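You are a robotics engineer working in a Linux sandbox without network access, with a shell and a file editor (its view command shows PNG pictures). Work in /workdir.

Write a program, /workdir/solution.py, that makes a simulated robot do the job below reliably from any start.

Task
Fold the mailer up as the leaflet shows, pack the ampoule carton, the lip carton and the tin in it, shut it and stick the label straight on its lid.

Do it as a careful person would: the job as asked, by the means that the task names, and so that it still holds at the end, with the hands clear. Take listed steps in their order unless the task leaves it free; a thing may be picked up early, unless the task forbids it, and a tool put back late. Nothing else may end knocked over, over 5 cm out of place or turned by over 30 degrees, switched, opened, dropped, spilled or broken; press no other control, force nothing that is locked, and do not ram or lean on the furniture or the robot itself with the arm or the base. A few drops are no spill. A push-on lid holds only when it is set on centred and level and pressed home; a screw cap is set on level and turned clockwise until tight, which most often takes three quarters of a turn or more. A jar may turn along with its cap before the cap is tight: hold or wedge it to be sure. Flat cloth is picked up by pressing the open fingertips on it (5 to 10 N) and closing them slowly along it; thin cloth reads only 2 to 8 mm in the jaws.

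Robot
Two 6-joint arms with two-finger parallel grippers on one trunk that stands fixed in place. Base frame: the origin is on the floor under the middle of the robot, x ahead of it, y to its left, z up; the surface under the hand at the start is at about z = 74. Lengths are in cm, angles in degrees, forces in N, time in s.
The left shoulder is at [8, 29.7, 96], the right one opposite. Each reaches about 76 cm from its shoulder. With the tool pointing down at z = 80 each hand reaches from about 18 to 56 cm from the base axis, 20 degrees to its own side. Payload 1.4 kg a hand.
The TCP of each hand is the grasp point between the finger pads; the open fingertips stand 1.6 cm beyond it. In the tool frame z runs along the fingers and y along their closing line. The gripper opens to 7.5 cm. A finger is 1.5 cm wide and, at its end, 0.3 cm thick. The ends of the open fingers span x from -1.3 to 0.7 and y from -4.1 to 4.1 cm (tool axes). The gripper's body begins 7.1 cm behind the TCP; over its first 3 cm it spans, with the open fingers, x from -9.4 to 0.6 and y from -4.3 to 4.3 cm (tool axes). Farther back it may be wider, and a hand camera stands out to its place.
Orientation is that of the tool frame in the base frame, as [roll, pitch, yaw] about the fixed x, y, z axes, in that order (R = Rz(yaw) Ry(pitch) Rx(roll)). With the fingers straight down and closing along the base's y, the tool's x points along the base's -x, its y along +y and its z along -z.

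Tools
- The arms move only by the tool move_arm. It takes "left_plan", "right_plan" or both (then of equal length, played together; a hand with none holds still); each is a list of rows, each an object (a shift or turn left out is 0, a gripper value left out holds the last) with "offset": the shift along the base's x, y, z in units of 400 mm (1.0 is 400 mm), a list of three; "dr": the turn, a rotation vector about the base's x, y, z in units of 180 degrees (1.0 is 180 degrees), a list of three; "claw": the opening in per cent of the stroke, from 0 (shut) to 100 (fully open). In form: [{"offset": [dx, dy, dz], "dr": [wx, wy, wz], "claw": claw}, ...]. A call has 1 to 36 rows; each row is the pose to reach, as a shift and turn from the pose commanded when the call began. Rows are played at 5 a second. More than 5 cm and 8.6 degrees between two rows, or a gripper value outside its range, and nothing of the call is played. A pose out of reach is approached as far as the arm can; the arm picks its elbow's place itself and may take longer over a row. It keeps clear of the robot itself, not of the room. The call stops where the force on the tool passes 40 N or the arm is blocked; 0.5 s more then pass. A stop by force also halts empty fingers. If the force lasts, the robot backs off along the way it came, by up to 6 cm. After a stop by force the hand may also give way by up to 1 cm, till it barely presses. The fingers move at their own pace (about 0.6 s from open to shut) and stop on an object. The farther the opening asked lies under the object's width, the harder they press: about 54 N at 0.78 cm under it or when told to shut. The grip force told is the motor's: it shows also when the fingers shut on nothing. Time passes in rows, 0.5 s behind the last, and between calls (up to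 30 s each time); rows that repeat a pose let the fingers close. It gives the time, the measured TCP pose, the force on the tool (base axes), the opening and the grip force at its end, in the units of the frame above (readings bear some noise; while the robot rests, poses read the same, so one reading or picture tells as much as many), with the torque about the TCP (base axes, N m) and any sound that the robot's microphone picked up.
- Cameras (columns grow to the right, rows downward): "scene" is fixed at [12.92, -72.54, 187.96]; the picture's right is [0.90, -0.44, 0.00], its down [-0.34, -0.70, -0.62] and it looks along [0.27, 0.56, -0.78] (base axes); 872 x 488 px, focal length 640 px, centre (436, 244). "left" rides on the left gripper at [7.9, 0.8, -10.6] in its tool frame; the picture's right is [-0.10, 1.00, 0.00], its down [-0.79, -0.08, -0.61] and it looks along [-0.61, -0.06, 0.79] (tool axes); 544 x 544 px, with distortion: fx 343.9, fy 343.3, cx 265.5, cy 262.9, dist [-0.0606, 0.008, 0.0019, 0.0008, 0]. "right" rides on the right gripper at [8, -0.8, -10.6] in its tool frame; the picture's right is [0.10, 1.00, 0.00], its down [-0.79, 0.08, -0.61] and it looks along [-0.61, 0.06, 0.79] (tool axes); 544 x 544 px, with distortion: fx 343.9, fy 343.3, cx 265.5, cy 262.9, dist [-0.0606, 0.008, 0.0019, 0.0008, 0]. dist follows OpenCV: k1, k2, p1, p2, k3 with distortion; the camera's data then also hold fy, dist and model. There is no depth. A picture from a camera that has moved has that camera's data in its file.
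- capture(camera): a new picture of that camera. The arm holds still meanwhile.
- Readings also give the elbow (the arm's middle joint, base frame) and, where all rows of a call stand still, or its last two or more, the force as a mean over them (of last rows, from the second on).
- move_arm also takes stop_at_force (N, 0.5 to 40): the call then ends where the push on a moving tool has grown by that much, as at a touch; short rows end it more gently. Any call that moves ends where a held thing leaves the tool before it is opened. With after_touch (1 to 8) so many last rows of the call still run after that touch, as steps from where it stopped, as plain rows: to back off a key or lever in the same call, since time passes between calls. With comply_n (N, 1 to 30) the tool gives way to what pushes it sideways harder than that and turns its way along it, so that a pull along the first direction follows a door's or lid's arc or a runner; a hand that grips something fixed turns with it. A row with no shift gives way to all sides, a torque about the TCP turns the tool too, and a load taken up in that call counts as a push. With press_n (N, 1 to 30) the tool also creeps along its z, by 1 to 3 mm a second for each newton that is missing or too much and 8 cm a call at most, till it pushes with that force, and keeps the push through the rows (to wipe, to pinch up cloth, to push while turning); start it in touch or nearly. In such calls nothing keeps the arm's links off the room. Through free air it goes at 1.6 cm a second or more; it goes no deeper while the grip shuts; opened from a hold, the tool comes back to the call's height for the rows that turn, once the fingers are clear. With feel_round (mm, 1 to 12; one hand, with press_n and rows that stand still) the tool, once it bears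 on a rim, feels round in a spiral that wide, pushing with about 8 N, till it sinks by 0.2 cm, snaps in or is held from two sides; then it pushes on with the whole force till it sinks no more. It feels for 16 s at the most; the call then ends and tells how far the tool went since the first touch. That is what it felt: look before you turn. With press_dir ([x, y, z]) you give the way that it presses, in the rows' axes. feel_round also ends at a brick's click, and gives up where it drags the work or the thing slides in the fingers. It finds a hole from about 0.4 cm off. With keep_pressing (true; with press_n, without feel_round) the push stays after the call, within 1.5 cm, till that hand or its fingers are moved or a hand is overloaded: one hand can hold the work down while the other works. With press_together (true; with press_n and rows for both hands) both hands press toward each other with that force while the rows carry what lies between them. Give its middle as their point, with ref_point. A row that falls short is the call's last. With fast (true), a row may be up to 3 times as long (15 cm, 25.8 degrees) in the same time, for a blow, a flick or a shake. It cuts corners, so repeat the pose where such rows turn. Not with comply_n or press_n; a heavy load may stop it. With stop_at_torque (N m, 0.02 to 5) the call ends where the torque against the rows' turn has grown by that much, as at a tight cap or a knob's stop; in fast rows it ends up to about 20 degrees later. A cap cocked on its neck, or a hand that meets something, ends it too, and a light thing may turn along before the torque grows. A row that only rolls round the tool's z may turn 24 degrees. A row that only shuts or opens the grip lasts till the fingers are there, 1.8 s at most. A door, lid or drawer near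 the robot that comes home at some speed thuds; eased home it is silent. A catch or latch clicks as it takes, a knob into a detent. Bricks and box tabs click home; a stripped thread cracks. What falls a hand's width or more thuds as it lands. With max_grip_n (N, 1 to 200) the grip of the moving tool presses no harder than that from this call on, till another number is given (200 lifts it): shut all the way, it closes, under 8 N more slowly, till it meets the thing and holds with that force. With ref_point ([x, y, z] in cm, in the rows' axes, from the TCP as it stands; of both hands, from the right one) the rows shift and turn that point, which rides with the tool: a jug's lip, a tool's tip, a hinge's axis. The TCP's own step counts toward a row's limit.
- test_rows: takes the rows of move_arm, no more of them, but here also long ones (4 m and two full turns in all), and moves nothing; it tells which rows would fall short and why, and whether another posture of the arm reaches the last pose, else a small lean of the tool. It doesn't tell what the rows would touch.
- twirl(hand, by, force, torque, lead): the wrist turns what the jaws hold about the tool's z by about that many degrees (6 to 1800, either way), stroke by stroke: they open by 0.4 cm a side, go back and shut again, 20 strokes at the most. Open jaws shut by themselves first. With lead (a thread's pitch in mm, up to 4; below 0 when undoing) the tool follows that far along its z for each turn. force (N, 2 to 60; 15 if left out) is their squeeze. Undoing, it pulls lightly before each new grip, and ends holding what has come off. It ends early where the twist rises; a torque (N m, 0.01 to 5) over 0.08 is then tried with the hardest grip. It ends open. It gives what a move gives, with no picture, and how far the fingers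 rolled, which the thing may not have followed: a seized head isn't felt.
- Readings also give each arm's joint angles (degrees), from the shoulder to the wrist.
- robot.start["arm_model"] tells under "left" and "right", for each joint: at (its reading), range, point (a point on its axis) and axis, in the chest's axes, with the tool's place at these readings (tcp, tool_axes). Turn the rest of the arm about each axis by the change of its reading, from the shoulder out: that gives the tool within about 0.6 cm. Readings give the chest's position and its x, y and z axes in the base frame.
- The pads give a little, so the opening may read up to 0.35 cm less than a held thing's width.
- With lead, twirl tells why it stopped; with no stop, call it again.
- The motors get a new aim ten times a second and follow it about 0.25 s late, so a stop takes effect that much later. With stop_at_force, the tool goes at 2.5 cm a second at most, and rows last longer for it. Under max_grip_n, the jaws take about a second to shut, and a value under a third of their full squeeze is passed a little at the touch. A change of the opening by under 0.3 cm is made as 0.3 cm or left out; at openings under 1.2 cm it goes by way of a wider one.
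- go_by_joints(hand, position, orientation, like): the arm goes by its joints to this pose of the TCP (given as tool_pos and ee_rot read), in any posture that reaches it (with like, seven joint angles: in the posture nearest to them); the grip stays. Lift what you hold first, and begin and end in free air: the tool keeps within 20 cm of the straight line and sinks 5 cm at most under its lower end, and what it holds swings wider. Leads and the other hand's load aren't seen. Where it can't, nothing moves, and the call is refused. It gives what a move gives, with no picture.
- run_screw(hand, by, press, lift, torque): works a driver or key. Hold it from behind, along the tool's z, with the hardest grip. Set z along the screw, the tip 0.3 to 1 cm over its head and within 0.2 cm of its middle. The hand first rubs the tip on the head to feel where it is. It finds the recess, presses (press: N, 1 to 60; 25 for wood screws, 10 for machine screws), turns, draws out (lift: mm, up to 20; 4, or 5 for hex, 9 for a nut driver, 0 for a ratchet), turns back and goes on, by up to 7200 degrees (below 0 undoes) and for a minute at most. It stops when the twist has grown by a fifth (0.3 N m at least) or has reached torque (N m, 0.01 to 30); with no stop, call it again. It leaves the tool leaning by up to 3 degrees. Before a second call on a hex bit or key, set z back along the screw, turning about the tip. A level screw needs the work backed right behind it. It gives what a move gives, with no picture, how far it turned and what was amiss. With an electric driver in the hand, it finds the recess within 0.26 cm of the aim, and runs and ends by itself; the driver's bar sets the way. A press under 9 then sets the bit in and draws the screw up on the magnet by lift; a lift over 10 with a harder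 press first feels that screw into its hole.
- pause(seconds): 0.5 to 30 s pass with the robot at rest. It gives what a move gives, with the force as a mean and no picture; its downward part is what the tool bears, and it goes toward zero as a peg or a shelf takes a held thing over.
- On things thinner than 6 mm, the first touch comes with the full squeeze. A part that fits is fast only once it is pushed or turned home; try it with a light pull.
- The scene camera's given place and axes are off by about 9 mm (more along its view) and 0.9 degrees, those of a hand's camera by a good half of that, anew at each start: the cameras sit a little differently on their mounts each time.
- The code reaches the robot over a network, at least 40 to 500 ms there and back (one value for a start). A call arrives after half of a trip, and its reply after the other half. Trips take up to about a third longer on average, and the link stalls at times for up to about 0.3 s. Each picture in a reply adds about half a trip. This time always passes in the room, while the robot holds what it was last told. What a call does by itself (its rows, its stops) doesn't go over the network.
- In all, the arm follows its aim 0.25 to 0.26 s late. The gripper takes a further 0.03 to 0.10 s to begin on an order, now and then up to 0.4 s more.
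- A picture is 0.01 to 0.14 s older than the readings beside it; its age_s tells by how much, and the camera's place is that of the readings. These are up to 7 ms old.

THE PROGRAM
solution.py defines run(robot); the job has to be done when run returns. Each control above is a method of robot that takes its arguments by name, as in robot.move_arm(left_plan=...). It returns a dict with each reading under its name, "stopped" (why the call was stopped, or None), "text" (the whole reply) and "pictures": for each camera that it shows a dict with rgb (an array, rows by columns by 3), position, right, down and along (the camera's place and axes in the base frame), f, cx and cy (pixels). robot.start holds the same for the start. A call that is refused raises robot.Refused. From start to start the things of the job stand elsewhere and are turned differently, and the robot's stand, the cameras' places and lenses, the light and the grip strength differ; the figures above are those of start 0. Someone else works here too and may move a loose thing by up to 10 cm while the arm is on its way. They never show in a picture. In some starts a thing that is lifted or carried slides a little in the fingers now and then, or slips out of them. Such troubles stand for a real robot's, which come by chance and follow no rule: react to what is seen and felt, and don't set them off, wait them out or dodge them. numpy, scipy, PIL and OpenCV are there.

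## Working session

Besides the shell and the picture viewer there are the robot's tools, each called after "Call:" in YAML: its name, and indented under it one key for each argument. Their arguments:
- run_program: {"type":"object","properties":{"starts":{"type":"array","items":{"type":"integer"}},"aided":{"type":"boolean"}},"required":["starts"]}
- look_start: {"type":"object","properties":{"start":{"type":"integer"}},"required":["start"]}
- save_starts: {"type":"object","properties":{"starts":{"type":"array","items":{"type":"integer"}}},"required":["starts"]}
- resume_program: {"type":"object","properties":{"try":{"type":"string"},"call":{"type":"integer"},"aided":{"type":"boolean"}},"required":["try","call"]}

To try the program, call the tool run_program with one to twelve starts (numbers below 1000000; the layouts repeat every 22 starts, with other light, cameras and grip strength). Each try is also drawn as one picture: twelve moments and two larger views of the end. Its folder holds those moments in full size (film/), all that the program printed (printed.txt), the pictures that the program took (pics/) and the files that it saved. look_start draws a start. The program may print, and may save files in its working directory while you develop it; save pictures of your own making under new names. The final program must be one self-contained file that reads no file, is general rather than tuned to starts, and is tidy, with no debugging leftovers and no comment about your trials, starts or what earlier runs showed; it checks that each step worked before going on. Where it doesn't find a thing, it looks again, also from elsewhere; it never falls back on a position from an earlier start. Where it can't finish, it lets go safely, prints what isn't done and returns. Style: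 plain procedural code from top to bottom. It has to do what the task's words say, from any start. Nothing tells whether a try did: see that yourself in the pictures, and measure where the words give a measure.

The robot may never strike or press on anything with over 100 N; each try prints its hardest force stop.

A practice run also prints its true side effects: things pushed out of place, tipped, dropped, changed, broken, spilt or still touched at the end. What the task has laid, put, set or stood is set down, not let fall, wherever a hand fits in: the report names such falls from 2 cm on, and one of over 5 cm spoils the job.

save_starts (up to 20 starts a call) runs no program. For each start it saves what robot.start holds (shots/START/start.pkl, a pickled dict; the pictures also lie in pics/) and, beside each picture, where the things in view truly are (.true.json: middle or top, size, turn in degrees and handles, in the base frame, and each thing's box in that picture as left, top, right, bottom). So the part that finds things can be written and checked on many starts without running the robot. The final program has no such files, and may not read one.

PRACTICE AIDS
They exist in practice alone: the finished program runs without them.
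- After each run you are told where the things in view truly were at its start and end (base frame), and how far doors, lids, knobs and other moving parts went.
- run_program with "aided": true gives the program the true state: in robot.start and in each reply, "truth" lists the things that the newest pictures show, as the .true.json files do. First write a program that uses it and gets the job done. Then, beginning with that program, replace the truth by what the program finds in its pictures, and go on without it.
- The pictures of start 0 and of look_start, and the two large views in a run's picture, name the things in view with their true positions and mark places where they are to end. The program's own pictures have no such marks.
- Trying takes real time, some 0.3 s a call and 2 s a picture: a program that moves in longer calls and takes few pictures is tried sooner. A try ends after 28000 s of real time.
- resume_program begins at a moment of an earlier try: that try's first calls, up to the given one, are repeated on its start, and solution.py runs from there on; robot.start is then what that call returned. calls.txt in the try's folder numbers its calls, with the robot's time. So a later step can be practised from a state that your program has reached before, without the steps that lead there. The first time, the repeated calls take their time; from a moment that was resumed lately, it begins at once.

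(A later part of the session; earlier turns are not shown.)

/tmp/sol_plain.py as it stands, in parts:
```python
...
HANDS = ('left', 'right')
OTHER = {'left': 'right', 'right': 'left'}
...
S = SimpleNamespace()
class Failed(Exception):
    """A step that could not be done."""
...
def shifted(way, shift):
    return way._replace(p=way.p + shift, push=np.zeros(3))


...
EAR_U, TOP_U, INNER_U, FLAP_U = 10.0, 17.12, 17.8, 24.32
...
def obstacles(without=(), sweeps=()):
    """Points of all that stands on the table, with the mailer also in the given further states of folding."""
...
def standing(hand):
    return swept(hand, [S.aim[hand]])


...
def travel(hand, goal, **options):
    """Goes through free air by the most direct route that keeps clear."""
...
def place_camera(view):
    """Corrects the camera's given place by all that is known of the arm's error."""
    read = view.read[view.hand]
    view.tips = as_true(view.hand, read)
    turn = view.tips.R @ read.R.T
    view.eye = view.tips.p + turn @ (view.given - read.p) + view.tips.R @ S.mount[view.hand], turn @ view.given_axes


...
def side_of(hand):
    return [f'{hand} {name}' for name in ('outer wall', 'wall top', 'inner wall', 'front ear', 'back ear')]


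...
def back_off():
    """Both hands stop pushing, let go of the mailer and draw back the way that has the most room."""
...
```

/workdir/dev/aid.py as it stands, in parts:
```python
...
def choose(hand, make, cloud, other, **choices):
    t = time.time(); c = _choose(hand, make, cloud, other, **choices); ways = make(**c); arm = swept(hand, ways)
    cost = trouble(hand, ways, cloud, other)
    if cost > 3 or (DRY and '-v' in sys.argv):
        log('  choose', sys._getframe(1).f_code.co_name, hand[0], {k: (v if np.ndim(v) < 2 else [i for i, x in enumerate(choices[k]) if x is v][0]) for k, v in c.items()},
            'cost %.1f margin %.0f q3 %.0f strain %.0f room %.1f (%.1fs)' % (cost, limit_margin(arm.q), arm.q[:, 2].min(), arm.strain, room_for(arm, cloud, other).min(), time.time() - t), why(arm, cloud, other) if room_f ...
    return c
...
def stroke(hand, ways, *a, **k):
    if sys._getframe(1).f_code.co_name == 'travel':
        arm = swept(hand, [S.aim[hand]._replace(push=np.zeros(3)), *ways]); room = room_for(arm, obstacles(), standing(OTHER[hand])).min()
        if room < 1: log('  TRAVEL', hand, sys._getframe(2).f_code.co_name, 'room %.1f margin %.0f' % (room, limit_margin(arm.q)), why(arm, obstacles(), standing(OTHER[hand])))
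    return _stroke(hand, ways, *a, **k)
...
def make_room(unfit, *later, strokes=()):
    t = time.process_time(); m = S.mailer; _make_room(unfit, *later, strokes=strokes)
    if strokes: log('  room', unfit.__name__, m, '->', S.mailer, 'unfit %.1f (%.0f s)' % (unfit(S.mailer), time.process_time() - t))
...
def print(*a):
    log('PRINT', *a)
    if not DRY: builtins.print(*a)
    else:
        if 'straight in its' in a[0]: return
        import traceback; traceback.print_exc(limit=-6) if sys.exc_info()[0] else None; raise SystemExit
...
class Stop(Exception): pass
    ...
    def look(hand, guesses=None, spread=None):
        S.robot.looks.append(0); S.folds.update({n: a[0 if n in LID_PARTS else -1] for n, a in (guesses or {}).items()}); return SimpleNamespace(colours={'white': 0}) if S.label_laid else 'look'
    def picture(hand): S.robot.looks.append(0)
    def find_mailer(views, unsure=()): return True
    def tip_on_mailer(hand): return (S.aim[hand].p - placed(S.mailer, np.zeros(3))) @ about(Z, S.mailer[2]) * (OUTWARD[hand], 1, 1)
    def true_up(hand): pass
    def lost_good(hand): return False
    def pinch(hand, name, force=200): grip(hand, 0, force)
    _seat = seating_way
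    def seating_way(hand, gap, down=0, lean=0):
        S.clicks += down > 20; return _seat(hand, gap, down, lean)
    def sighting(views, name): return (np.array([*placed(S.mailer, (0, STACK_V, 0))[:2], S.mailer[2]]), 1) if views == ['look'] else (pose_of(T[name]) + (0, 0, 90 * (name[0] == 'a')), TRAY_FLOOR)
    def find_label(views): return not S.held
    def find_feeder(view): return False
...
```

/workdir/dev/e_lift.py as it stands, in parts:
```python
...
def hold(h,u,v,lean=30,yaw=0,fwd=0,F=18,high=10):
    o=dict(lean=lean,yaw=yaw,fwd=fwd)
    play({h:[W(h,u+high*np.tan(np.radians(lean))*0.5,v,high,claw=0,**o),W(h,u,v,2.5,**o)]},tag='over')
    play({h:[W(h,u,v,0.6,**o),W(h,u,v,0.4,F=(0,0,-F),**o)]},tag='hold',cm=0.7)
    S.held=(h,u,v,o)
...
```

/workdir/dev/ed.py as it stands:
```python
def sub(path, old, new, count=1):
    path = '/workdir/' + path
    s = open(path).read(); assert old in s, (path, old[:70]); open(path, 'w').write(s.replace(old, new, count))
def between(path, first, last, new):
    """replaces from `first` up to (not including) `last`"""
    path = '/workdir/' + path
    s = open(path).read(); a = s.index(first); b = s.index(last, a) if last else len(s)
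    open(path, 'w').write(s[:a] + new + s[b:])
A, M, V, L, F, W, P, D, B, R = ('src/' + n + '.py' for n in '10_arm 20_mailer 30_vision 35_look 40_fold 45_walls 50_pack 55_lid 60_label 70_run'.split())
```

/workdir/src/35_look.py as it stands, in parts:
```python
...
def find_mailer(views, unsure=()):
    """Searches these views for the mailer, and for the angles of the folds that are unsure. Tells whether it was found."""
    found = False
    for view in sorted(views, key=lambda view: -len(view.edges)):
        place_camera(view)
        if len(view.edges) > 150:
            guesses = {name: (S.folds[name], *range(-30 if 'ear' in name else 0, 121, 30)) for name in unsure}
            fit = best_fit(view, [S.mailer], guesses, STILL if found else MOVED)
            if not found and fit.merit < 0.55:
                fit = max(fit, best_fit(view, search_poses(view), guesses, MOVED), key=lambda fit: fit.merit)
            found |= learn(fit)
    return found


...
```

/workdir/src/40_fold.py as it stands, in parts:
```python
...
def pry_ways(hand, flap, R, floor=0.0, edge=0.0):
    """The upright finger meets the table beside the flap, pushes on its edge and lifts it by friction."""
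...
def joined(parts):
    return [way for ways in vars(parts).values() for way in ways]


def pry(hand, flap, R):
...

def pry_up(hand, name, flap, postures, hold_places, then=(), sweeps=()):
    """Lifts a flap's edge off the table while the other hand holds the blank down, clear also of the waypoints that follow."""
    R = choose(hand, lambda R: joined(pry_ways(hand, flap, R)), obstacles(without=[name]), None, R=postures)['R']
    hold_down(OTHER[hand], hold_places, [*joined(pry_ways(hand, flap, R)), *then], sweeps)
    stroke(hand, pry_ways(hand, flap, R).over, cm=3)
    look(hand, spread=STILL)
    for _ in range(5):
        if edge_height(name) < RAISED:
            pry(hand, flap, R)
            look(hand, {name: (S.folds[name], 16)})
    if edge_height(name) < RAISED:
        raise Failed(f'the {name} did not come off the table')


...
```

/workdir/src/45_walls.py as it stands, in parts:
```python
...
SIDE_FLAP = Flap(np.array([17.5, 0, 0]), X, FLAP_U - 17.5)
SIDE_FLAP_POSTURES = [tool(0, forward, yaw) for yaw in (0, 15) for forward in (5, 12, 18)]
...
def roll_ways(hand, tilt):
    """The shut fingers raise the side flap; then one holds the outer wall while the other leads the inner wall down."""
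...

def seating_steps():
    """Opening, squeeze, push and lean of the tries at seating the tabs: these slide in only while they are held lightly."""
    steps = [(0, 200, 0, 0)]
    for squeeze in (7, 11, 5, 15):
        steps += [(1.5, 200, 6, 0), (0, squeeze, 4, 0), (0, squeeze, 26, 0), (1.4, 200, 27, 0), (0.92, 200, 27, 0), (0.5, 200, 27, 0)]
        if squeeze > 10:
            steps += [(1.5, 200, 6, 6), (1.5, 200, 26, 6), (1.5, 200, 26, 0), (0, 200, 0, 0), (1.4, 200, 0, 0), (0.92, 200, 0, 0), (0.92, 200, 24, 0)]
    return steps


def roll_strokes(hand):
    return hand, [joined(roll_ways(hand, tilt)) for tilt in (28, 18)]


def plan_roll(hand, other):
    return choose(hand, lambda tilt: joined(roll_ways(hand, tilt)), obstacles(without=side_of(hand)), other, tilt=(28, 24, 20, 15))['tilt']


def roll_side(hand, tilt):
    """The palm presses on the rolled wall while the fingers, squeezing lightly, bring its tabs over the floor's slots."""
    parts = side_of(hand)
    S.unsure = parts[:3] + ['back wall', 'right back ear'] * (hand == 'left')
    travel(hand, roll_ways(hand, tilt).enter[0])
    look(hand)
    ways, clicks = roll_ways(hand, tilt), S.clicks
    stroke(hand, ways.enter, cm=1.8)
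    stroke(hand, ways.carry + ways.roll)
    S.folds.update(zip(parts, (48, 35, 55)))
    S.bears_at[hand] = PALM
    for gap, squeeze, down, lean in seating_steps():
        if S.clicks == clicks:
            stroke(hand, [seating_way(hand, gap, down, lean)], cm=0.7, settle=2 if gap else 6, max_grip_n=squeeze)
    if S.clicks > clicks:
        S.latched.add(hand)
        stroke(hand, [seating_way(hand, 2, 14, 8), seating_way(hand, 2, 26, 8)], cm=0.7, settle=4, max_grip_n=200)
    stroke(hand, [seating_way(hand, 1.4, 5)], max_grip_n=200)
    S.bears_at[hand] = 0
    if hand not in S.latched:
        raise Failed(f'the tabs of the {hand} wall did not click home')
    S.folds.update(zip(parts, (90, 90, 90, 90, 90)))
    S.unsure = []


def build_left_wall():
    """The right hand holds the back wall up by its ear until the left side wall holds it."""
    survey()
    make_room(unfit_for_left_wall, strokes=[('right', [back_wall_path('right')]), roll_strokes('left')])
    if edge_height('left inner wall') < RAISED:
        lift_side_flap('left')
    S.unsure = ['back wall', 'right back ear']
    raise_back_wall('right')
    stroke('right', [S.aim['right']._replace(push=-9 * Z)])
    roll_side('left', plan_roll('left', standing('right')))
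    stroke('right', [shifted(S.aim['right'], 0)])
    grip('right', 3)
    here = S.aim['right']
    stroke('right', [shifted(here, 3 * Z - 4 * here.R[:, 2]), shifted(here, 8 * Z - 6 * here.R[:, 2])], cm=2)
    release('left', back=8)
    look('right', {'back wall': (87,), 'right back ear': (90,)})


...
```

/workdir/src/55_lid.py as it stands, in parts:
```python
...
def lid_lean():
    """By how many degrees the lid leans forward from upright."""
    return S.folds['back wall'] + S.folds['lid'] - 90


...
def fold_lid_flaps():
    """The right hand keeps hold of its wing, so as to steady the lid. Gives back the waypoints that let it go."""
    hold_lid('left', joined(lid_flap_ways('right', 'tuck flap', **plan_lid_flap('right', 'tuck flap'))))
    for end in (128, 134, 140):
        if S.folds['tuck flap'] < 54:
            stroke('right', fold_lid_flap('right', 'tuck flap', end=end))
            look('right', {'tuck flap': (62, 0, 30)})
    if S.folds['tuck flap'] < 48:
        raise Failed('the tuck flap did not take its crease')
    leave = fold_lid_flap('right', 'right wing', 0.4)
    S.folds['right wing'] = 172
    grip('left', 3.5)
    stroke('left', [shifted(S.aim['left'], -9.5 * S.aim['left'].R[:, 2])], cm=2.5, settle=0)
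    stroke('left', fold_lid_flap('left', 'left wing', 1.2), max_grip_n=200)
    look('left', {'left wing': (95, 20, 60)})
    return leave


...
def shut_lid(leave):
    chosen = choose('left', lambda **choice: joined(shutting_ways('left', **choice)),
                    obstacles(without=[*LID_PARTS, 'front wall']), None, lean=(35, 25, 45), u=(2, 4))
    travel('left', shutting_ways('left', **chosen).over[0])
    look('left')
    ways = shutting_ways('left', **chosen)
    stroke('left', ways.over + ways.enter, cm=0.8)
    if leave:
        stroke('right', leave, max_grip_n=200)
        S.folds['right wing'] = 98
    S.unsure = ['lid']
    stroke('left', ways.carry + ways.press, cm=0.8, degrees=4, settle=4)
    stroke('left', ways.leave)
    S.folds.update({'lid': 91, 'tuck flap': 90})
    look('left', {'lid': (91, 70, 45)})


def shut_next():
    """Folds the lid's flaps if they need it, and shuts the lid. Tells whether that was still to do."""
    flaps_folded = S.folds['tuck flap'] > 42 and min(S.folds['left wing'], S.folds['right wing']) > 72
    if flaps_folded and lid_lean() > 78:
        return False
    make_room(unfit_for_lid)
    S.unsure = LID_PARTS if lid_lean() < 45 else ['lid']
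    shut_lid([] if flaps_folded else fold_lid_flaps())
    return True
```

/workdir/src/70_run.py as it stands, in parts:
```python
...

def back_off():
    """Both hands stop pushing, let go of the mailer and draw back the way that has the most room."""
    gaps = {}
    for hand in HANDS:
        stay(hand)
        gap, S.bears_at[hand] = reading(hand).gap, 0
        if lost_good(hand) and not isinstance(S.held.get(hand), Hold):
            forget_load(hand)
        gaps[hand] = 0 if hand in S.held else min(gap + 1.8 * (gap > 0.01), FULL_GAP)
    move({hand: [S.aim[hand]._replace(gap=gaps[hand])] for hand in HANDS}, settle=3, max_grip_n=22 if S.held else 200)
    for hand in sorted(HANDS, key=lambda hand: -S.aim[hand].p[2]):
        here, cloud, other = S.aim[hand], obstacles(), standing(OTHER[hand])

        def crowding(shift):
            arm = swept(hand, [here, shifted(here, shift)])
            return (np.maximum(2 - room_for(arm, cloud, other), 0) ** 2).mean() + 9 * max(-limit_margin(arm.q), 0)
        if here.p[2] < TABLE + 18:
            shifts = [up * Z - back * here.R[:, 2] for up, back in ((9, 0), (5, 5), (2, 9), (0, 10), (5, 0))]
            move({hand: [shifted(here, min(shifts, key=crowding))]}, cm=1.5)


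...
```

```bash
cd /workdir && python3 - <<'E'
import sys; sys.path.insert(0,'dev')
from ed import *
between(W,"def seating_steps():","def roll_strokes(hand):",
'''def seating_steps():
    """Opening, squeeze, push and lean of the tries at seating the tabs, which slide in only while held lightly."""
    steps = [(0, 200, 0, 0)]
    for squeeze, lean in ((7, 0), (11, 0), (9, 4), (11, -3), (15, 0), (11, 7), (9, 0)):
        grips = [(1.5, 200, 6), (0, squeeze, 4), (0, squeeze, 26)] + [(gap, 200, 27) for gap in (1.4, 0.92, 0.5, 1.4)]
        if squeeze > 10:
            grips += [(gap, 200, 0) for gap in (1.5, 0, 1.4, 0.92)] + [(0.92, 200, 26), (1.4, 200, 27)]
        steps += [(*step, lean) for step in grips]
    return steps


''')
between(W,"def roll_side(hand, tilt):","    stroke(hand, ways.carry + ways.roll)",
'''def get_under_side_flap(hand, tilt):
    """Where the fingers run against the flap's edge, they pry it higher while the other hand keeps its hold."""
    name = hand + ' inner wall'
    for _ in range(3):
        travel(hand, roll_ways(hand, tilt).enter[0])
        look(hand)
        ways = roll_ways(hand, tilt)
        stroke(hand, ways.enter, cm=1.8)
        if tip_on_mailer(hand)[0] < FLAP_U - 0.4:
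            return ways
        stroke(hand, ways.enter[1::-1], cm=1.8)
        R = plan_pry(hand, name, SIDE_FLAP, SIDE_FLAP_POSTURES, standing(OTHER[hand]))
        travel(hand, pry_ways(hand, SIDE_FLAP, R).over[1])
        look(hand)
        pry(hand, SIDE_FLAP, R)
        look(hand, {name: (18, 8)})
    raise Failed(f'the {hand} hand did not get under the side flap')


def roll_side(hand, tilt):
    """The palm presses on the rolled wall while the fingers, squeezing lightly, bring its tabs over their slots."""
    parts, clicks = side_of(hand), S.clicks
    S.unsure = parts[:3] + ['back wall', 'right back ear'] * (hand == 'left')
    ways = get_under_side_flap(hand, tilt)
''')
between(W,"    stroke('right', [S.aim['right']._replace(push=-9 * Z)])\n    roll_side('left'","    stroke('right', [shifted(S.aim['right'], 0)])",
'''    holding, tilt = S.aim['right']._replace(push=-9 * Z), plan_roll('left', standing('right'))
    for tries_left in (2, 1, 0):
        try:
            stroke('right', [holding])
            roll_side('left', tilt)
            break
        except Failed as failure:
            if not tries_left:
                raise
            print(f'Trying again, as {failure}.')
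            back_off(['left'])
            travel('left', roll_ways('left', tilt).enter[0])
            look('left', {name: (S.folds[name], 5, 30, 60) for name in side_of('left')[:3]})
''')
sub(F,'''def pry_up(hand, name, flap, postures, hold_places, then=(), sweeps=()):''','''def plan_pry(hand, name, flap, postures, other=None):
    return choose(hand, lambda R: joined(pry_ways(hand, flap, R)), obstacles(without=[name]), other, R=postures)['R']


def pry_up(hand, name, flap, postures, hold_places, then=(), sweeps=()):''')
sub(F,"""    R = choose(hand, lambda R: joined(pry_ways(hand, flap, R)), obstacles(without=[name]), None, R=postures)['R']
    hold_down""","""    R = plan_pry(hand, name, flap, postures)
    hold_down""")
sub(R,'''def back_off():
    """Both hands stop pushing, let go of the mailer and draw back the way that has the most room."""
    gaps = {}
    for hand in HANDS:''','''def back_off(hands=HANDS):
    """The hands stop pushing, let go of the mailer and draw back the way that has the most room."""
    gaps = {}
    for hand in hands:''')
sub(R,"[S.aim[hand]._replace(gap=gaps[hand])] for hand in HANDS}","[S.aim[hand]._replace(gap=gaps[hand])] for hand in hands}")
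sub(R,"for hand in sorted(HANDS, key=lambda hand: -S.aim[hand].p[2]):","for hand in sorted(hands, key=lambda hand: -S.aim[hand].p[2]):")
# lid
sub(D,"    look('left', {'left wing': (95, 20, 60)})\n","    look('left', {'left wing': (95,)})\n")
between(D,"    flaps_folded = S.folds","    make_room(unfit_for_lid)",'''    if lid_lean() > 78:
        return False
    flaps_folded = S.folds['tuck flap'] > 42 and min(S.folds['left wing'], S.folds['right wing']) > 72
''')
sub(D,"S.folds.update({'lid': 91, 'tuck flap': 90})","S.folds.update({'lid': 91, 'tuck flap': 90, 'left wing': 93})")
between(L,"def find_mailer(views, unsure=()):","            guesses = {name: (S.folds[name], *range",
'''def find_mailer(views, unsure=()):
    """Searches these views for the mailer, and for the angles of unsure folds. Tells whether it was found.

    The view that shows the most of it comes first, and also has the last word on those folds.
    """
    found, views = False, sorted(views, key=lambda view: len(view.edges))
    for view in views[-1:] + views if unsure else views[::-1]:
        place_camera(view)
        if len(view.edges) > 150:
''')
E
sed -n 95,175p src/45_walls.py; sed -n 112,129p src/55_lid.py; cat dev/aid.py | sed -n 1,14p; sed -n 28,200p dev/aid.py
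```

```text
def plan_roll(hand, other):
    return choose(hand, lambda tilt: joined(roll_ways(hand, tilt)), obstacles(without=side_of(hand)), other, tilt=(28, 24, 20, 15))['tilt']


def get_under_side_flap(hand, tilt):
    """Where the fingers run against the flap's edge, they pry it higher while the other hand keeps its hold."""
    name = hand + ' inner wall'
    for _ in range(3):
        travel(hand, roll_ways(hand, tilt).enter[0])
        look(hand)
        ways = roll_ways(hand, tilt)
        stroke(hand, ways.enter, cm=1.8)
        if tip_on_mailer(hand)[0] < FLAP_U - 0.4:
            return ways
        stroke(hand, ways.enter[1::-1], cm=1.8)
        R = plan_pry(hand, name, SIDE_FLAP, SIDE_FLAP_POSTURES, standing(OTHER[hand]))
        travel(hand, pry_ways(hand, SIDE_FLAP, R).over[1])
        look(hand)
        pry(hand, SIDE_FLAP, R)
        look(hand, {name: (18, 8)})
    raise Failed(f'the {hand} hand did not get under the side flap')


def roll_side(hand, tilt):
    """The palm presses on the rolled wall while the fingers, squeezing lightly, bring its tabs over their slots."""
    parts, clicks = side_of(hand), S.clicks
    S.unsure = parts[:3] + ['back wall', 'right back ear'] * (hand == 'left')
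    ways = get_under_side_flap(hand, tilt)
    stroke(hand, ways.carry + ways.roll)
    S.folds.update(zip(parts, (48, 35, 55)))
    S.bears_at[hand] = PALM
    for gap, squeeze, down, lean in seating_steps():
        if S.clicks == clicks:
            stroke(hand, [seating_way(hand, gap, down, lean)], cm=0.7, settle=2 if gap else 6, max_grip_n=squeeze)
    if S.clicks > clicks:
        S.latched.add(hand)
        stroke(hand, [seating_way(hand, 2, 14, 8), seating_way(hand, 2, 26, 8)], cm=0.7, settle=4, max_grip_n=200)
    stroke(hand, [seating_way(hand, 1.4, 5)], max_grip_n=200)
    S.bears_at[hand] = 0
    if hand not in S.latched:
        raise Failed(f'the tabs of the {hand} wall did not click home')
    S.folds.update(zip(parts, (90, 90, 90, 90, 90)))
    S.unsure = []


def build_left_wall():
    """The right hand holds the back wall up by its ear until the left side wall holds it."""
    survey()
    make_room(unfit_for_left_wall, strokes=[('right', [back_wall_path('right')]), roll_strokes('left')])
    if edge_height('left inner wall') < RAISED:
        lift_side_flap('left')
    S.unsure = ['back wall', 'right back ear']
    raise_back_wall('right')
    holding, tilt = S.aim['right']._replace(push=-9 * Z), plan_roll('left', standing('right'))
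    for tries_left in (2, 1, 0):
        try:
            stroke('right', [holding])
            roll_side('left', tilt)
            break
        except Failed as failure:
            if not tries_left:
                raise
            print(f'Trying again, as {failure}.')
            back_off(['left'])
            travel('left', roll_ways('left', tilt).enter[0])
            look('left', {name: (S.folds[name], 5, 30, 60) for name in side_of('left')[:3]})
    stroke('right', [shifted(S.aim['right'], 0)])
    grip('right', 3)
    here = S.aim['right']
    stroke('right', [shifted(here, 3 * Z - 4 * here.R[:, 2]), shifted(here, 8 * Z - 6 * here.R[:, 2])], cm=2)
    release('left', back=8)
    look('right', {'back wall': (87,), 'right back ear': (90,)})


def build_right_wall():
    survey()
    make_room(unfit_for_right_wall, unfit_for_lid, strokes=[roll_strokes('right')])
    if edge_height('right inner wall') < RAISED:
        lift_side_flap('right')
    tilt = plan_roll('right', None)
    hold_side_wall('left', joined(roll_ways('right', tilt)))
        stroke('right', leave, max_grip_n=200)
        S.folds['right wing'] = 98
    S.unsure = ['lid']
    stroke('left', ways.carry + ways.press, cm=0.8, degrees=4, settle=4)
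    stroke('left', ways.leave)
    S.folds.update({'lid': 91, 'tuck flap': 90, 'left wing': 93})
    look('left', {'lid': (91, 70, 45)})


def shut_next():
    """Folds the lid's flaps if they need it, and shuts the lid. Tells whether that was still to do."""
    if lid_lean() > 78:
        return False
    flaps_folded = S.folds['tuck flap'] > 42 and min(S.folds['left wing'], S.folds['right wing']) > 72
    make_room(unfit_for_lid)
    S.unsure = LID_PARTS if lid_lean() < 45 else ['lid']
    shut_lid([] if flaps_folded else fold_lid_flaps())
    return True


# ================================================================ development aids
import builtins, pickle, json, base64, sys, time
np.set_printoptions(precision=2, suppress=True, linewidth=200)
T = {}; QS = []
DRY = __name__ == '__main__'
def log(*a):
    if DRY: builtins.print(*a)
    else:
        with open('log.txt', 'a') as f: builtins.print(*a, file=f)
def note(r):
    for t in r.get('truth') or []: T[t['name']] = t
def short(n): return ''.join(w[0] if w not in ('wing', 'top') else w[0].upper() for w in n.split())
        if VERBOSE: log(f'#{self.n + BASE} cap {camera[0]}', angles(r))
        self.looks.append(dict(call=self.n + BASE, camera=camera, truth=dict(T), fresh=[t['name'] for t in r.get('truth') or []], state=state(('room', 'clutter')), reply={k: v for k, v in S.reply.items() if k not in ('pictures', 'truth')}))
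        if not DRY: pickle.dump(self.looks, open('looks.pkl', 'wb'))
        return r
    def __getattr__(self, k): return getattr(self.r, k)
def state(skip=()): return pickle.loads(pickle.dumps({k: (v if k not in ('aim', 'sent') else {h: tuple(w) for h, w in v.items()}) for k, v in vars(S).items() if k not in ('robot', 'reply', 'views', 'held', 'taken_along', *skip)} | {'held': {h: tuple(w) for h, w in S.held.items()}}))
def checkpoint(name):
    log(f'== {name} t={S.reply["time_s"]}')
    if not DRY: pickle.dump((S.robot.n + BASE, state(), T), open(f'cp_{name}.pkl', 'wb'))
def why(arm, cloud, other):
    c = arm.centres[:arm.real]; d, i = cloud.query(c); d = d - arm.radii; r, b = np.unravel_index(d.argmin(), d.shape)
    loc = (cloud.data[i[r, b]] - placed(S.mailer, np.zeros(3))) @ about(Z, S.mailer[2])
    out = 'cloud %.1f ball %d row %d/%d at %s' % (d.min(), b, r, arm.real, loc.round(0))
    out += ' table %.1f' % (c[..., 2] - TABLE - arm.radii)[:, :len(ARM_BALLS)].min()
    out += ' beam %.1f' % (np.hypot(np.maximum(arm.centres[:, 5:, 0] - BEAM[0], 0), np.maximum(arm.centres[:, 5:, 2] - BEAM[1], 0)) - arm.radii[5:]).min()
    if other is not None: out += ' arm %.1f' % min((length(arm.centres[:, :, None] - o[None, None]) - arm.radii[:, None] - other.radii).min() for o in other.centres)
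    return out
_move, _choose = move, choose
def move(plans, *a, **k):
    ok = _move(plans, *a, **k)
    f = sys._getframe(1); names = []
    while f and len(names) < 2:
        if f.f_code.co_name not in ('stroke', 'grip', 'together'): names.append(f'{f.f_code.co_name}:{f.f_lineno}')
        f = f.f_back
    if VERBOSE and not DRY and (VERBOSE > 1 or not names[0].startswith(('travel', 'let_go')) or not ok):
        B = about(Z, S.mailer[2])
        for h, w in list(plans.items())[:1 if names[0].startswith(('lead_round', 'pinch_fold')) else 2]:
            f1 = lambda v: ' '.join('%.1f' % x for x in v)
            log(f'#{S.robot.n + BASE} {names[0].split(":")[0]} {h[0]} tip {f1(tip_on_mailer(h))} err {f1((as_true(h, reading(h)).p - w[-1].p) @ B * (OUTWARD[h], 1, 1))} F {" ".join("%.0f" % x for x in np.array(S.reply[h + "_ft_force"]) @ B * (OUTWARD[h], 1, 1))} g{S.reply[h + "_finger_gap"]} |', angles(S.reply))
    return ok
def choose(hand, make, cloud, other, **choices):
    t = time.time(); c = _choose(hand, make, cloud, other, **choices); ways = make(**c); arm = swept(hand, ways)
    cost = trouble(hand, ways, cloud, other)
    if cost > 3 or (DRY and '-v' in sys.argv):
        log('  choose', sys._getframe(1).f_code.co_name, hand[0], {k: (v if np.ndim(v) < 2 else [i for i, x in enumerate(choices[k]) if x is v][0]) for k, v in c.items()},
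            'cost %.1f margin %.0f q3 %.0f strain %.0f room %.1f (%.1fs)' % (cost, limit_margin(arm.q), arm.q[:, 2].min(), arm.strain, room_for(arm, cloud, other).min(), time.time() - t), why(arm, cloud, other) if room_for(arm, cloud, other).min() < 1 else '')
    return c
_stroke = stroke
def stroke(hand, ways, *a, **k):
    if sys._getframe(1).f_code.co_name == 'travel':
        arm = swept(hand, [S.aim[hand]._replace(push=np.zeros(3)), *ways]); room = room_for(arm, obstacles(), standing(OTHER[hand])).min()
        if room < 1: log('  TRAVEL', hand, sys._getframe(2).f_code.co_name, 'room %.1f margin %.0f' % (room, limit_margin(arm.q)), why(arm, obstacles(), standing(OTHER[hand])))
    return _stroke(hand, ways, *a, **k)
def pose_of(t): return np.array([t['centre'][0], t['centre'][1], t['yaw']])
def true_folds(): return {**({'front wall': 0} if DRY else {}), **{n[7:].replace('lid wing', 'wing'): t['now'] for n, t in T.items() if 'now' in t and n.startswith('mailer ')}}
_learn = learn
def learn(fit):
    ok = _learn(fit); tf = true_folds(); st = dict(zip(NAMES[1:], fit.state[9:]))
    line = '   fit %s %s sh %.2f st %.2f n%d cam %.1f %.1f' % (fit.view.hand[0], 'ok' if ok else 'BAD', fit.share, fit.stray, len(fit.view.edges), length(fit.state[:3]), length(fit.state[3:6]))
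    line += ' M %.1f %.1f %.0f' % tuple(fit.state[6:9])
    if 'mailer' in T: d = fit.state[6:9] - pose_of(T['mailer']); line += ' (d %.1f %.1f %.1f)' % (d[0], d[1], wrap(d[2]))
    line += ''.join(' %s:%.0f%s' % (short(n), st[n], '/%.0f' % tf[n] if n in tf else '') for n in st if n in fit.guessed or abs(st[n] - tf.get(n, st[n])) > 12)
    if VERBOSE or not ok: log(line)
    return ok
_sighting, _find_label, _in_hand, _plan_taking, _plan_laying, _taking = sighting, find_label, label_in_hand, plan_taking, plan_laying, label_taking_ways
def sighting(views, name):
    r = _sighting(views, name); t = T.get(name)
    log('   sight', name, len(views), r, (pose_of(t), t['centre'][2]) if t else '', 'in %.1f' % inside_by(name, r[0]) if r else ''); return r
def find_label(views):
    r = _find_label(views); log('   label', r, S.places.get('label'), pose_of(T['label']) if 'label' in T else ''); return r
def label_in_hand(view, hold):
    r = _in_hand(view, hold); log('   in hand', hold, r and np.array(r), T.get('label')); return r
def plan_taking(*a):
    r = _plan_taking(*a); hand = r[0]; ways = taking_ways(hand, *a, *r[1:])
    log('  plan', a[0], r, 'take %.1f' % trouble(hand, ways, obstacles(without=['clutter']), None), 'lay', np.array(_plan_laying(hand, a[0], r[1]))); return r
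_drag, _make_room = drag, make_room
def drag(target):
    log('  drag', S.mailer, '->', target, 'room', np.array([blank_room(p) for p in np.linspace(S.mailer, target, 5)])); return _drag(target)
_plan_drag = plan_drag
def plan_drag(pair, target):
    t = time.process_time(); r = _plan_drag(pair, target); log('    plan', pair[:, :2].ravel(), target, '%.1f' % r[0], [list(p.values()) for p in r[2].values()], '%.0f s' % (time.process_time() - t)); return r
def make_room(unfit, *later, strokes=()):
    t = time.process_time(); m = S.mailer; _make_room(unfit, *later, strokes=strokes)
    if strokes: log('  room', unfit.__name__, m, '->', S.mailer, 'unfit %.1f (%.0f s)' % (unfit(S.mailer), time.process_time() - t))
class Dry:
    Refused = RuntimeError
    def __init__(self, start):
        self.start = pickle.load(open(f'/workdir/shots/{start}/start.pkl', 'rb')); self.time = 0; self.pics = 0
        self.start['truth'] = sum((json.load(open(f'/workdir/shots/{start}/pics/000_{c}.true.json'))['things'] for c in ('scene', 'left', 'right')), [])
        self.s = {k: v for k, v in self.start.items() if k != 'truth'}; self.s['text'] = ''
    def move_arm(self, **kw):
        for h in HANDS:
            for r in kw.get(h + '_plan', [])[-1:]:
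                self.s[h + '_tool_pos'] = np.array(self.s[h + '_tool_pos']) + 40 * np.array(r['offset'])
                self.s[h + '_ee_rot'] = Rotation.from_matrix(turned(180 * np.array(r['dr'])) @ Rotation.from_euler('xyz', self.s[h + '_ee_rot'], degrees=True).as_matrix()).as_euler('xyz', degrees=True)
                self.s[h + '_finger_gap'] = r['claw'] * 0.075; n = len(kw[h + '_plan'])
        self.s['time_s'] = round(self.s['time_s'] + 0.8 + 0.2 * n, 1)
        return dict(self.s)
    def capture(self, camera): return dict(self.s)
def begin(robot):
    global BASE
    _set_up(robot); S.robot = Spy(robot); note(robot.start); S.done = []
    if RESUME:
        BASE, st, t = pickle.loads(base64.b64decode(RESUME[min(RESUME, key=lambda t: abs(t - robot.start['time_s']))])); T.update(t)
        for k, v in st.items(): setattr(S, k, v if k not in ('aim', 'sent') else {h: Way(*w) for h, w in v.items()})
        S.held = {h: Hold(*w) if len(w) == 4 else w for h, w in S.held.items()}; S.views = []
        if not DRY: note(robot.start)
        else:
            for h, w in S.sent.items(): robot.s.update({h + '_tool_pos': w.p - FINGERTIP * w.R[:, 2], h + '_ee_rot': Rotation.from_matrix(w.R).as_euler('xyz', degrees=True)})
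_set_up, set_up = set_up, begin
def print(*a):
    log('PRINT', *a)
    if not DRY: builtins.print(*a)
    else:
        if 'straight in its' in a[0]: return
        import traceback; traceback.print_exc(limit=-6) if sys.exc_info()[0] else None; raise SystemExit
def tracked(f):
    def g(*a, **k):
        name = '_'.join([f.__name__] + [x for x in a if isinstance(x, str)]).replace(' ', '_')
        if DRY and ('-v' in sys.argv or 'slide' in name or 'front_ear_right' in name): log('>', name, S.mailer, a if 'slide' in name else '')
        if not DRY and sys._getframe(1).f_code.co_name.endswith('_next'): checkpoint('%03d_%s' % (S.robot.n + BASE, name))
        if name == STOP: raise Stop
        return f(*a, **k)
    return g
class Stop(Exception): pass
STOP = None
for n in 'fold_front_wall fold_front_ear lift_side_flap fold_back_ear build_left_wall build_right_wall slide_box take_good lay_good fold_lid_flaps shut_lid take_label lay_label press_label lay_straight'.split(): globals()[n] = tracked(globals()[n])
if DRY:
    def look(hand, guesses=None, spread=None):
        S.robot.looks.append(0); S.folds.update({n: a[0 if n in LID_PARTS else -1] for n, a in (guesses or {}).items()}); return SimpleNamespace(colours={'white': 0}) if S.label_laid else 'look'
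    def picture(hand): S.robot.looks.append(0)
    def find_mailer(views, unsure=()): return True
    def tip_on_mailer(hand): return (S.aim[hand].p - placed(S.mailer, np.zeros(3))) @ about(Z, S.mailer[2]) * (OUTWARD[hand], 1, 1)
    def true_up(hand): pass
    def lost_good(hand): return False
    def pinch(hand, name, force=200): grip(hand, 0, force)
    _seat = seating_way
    def seating_way(hand, gap, down=0, lean=0):
        S.clicks += down > 20; return _seat(hand, gap, down, lean)
    def sighting(views, name): return (np.array([*placed(S.mailer, (0, STACK_V, 0))[:2], S.mailer[2]]), 1) if views == ['look'] else (pose_of(T[name]) + (0, 0, 90 * (name[0] == 'a')), TRAY_FLOOR)
    def find_label(views): return not S.held
    def find_feeder(view): return False
    def label_in_hand(view, hold): return hold
    def patches(*a): return []
    _grip, _pf = grip, pinch_fold
    def grip(hand, gap, force=200, wait=0):
        _grip(hand, gap, force, wait)
        if force == 22: S.reply[hand + '_finger_gap'] = 5
    def pinch_fold(hand, ways, pressed=0):
        _pf(hand, ways, pressed); S.reply[hand + '_finger_gap'] = 0.5
    def survey():
        look_from(LOOKOUTS); S.views = []
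        if hasattr(S, 'room'): return
        S.mailer = pose_of(T['mailer']); S.mailer[2] = wrap(S.mailer[2] + 90) - 90; L = S.places['label'] = pose_of(T['label']); S.places['feeder'] = np.r_[placed(L, (0, 4.3, 0))[:2], L[2]]; S.edge = L[0] - 24
        tray = pose_of(T['goods tray']) if 'goods tray' in T else np.array([T['tin']['centre'][0] + 2.5, T['tin']['centre'][1], T['tin']['yaw']])
        cl = np.zeros(TABLE_CELLS.shape[:2], np.uint8)
        for pose, size in ((tray, (13.5, 30.5)), (S.places['feeder'], (12.5, 15)), (np.array([S.edge + 70, S.mailer[1], -90]), (36, 38))):
            cl |= (abs((TABLE_CELLS - placed(pose, np.zeros(3))) @ about(Z, pose[2]))[..., :2] < np.array(size) / 2).all(-1)
        S.clutter = TABLE_CELLS[cl > 0]; S.room = cv2.distanceTransform(1 - cl, cv2.DIST_L2, 5) - cv2.distanceTransform(cl, cv2.DIST_L2, 5) - 0.5 + cl
BASE, VERBOSE, RESUME = 0, 1, None
```

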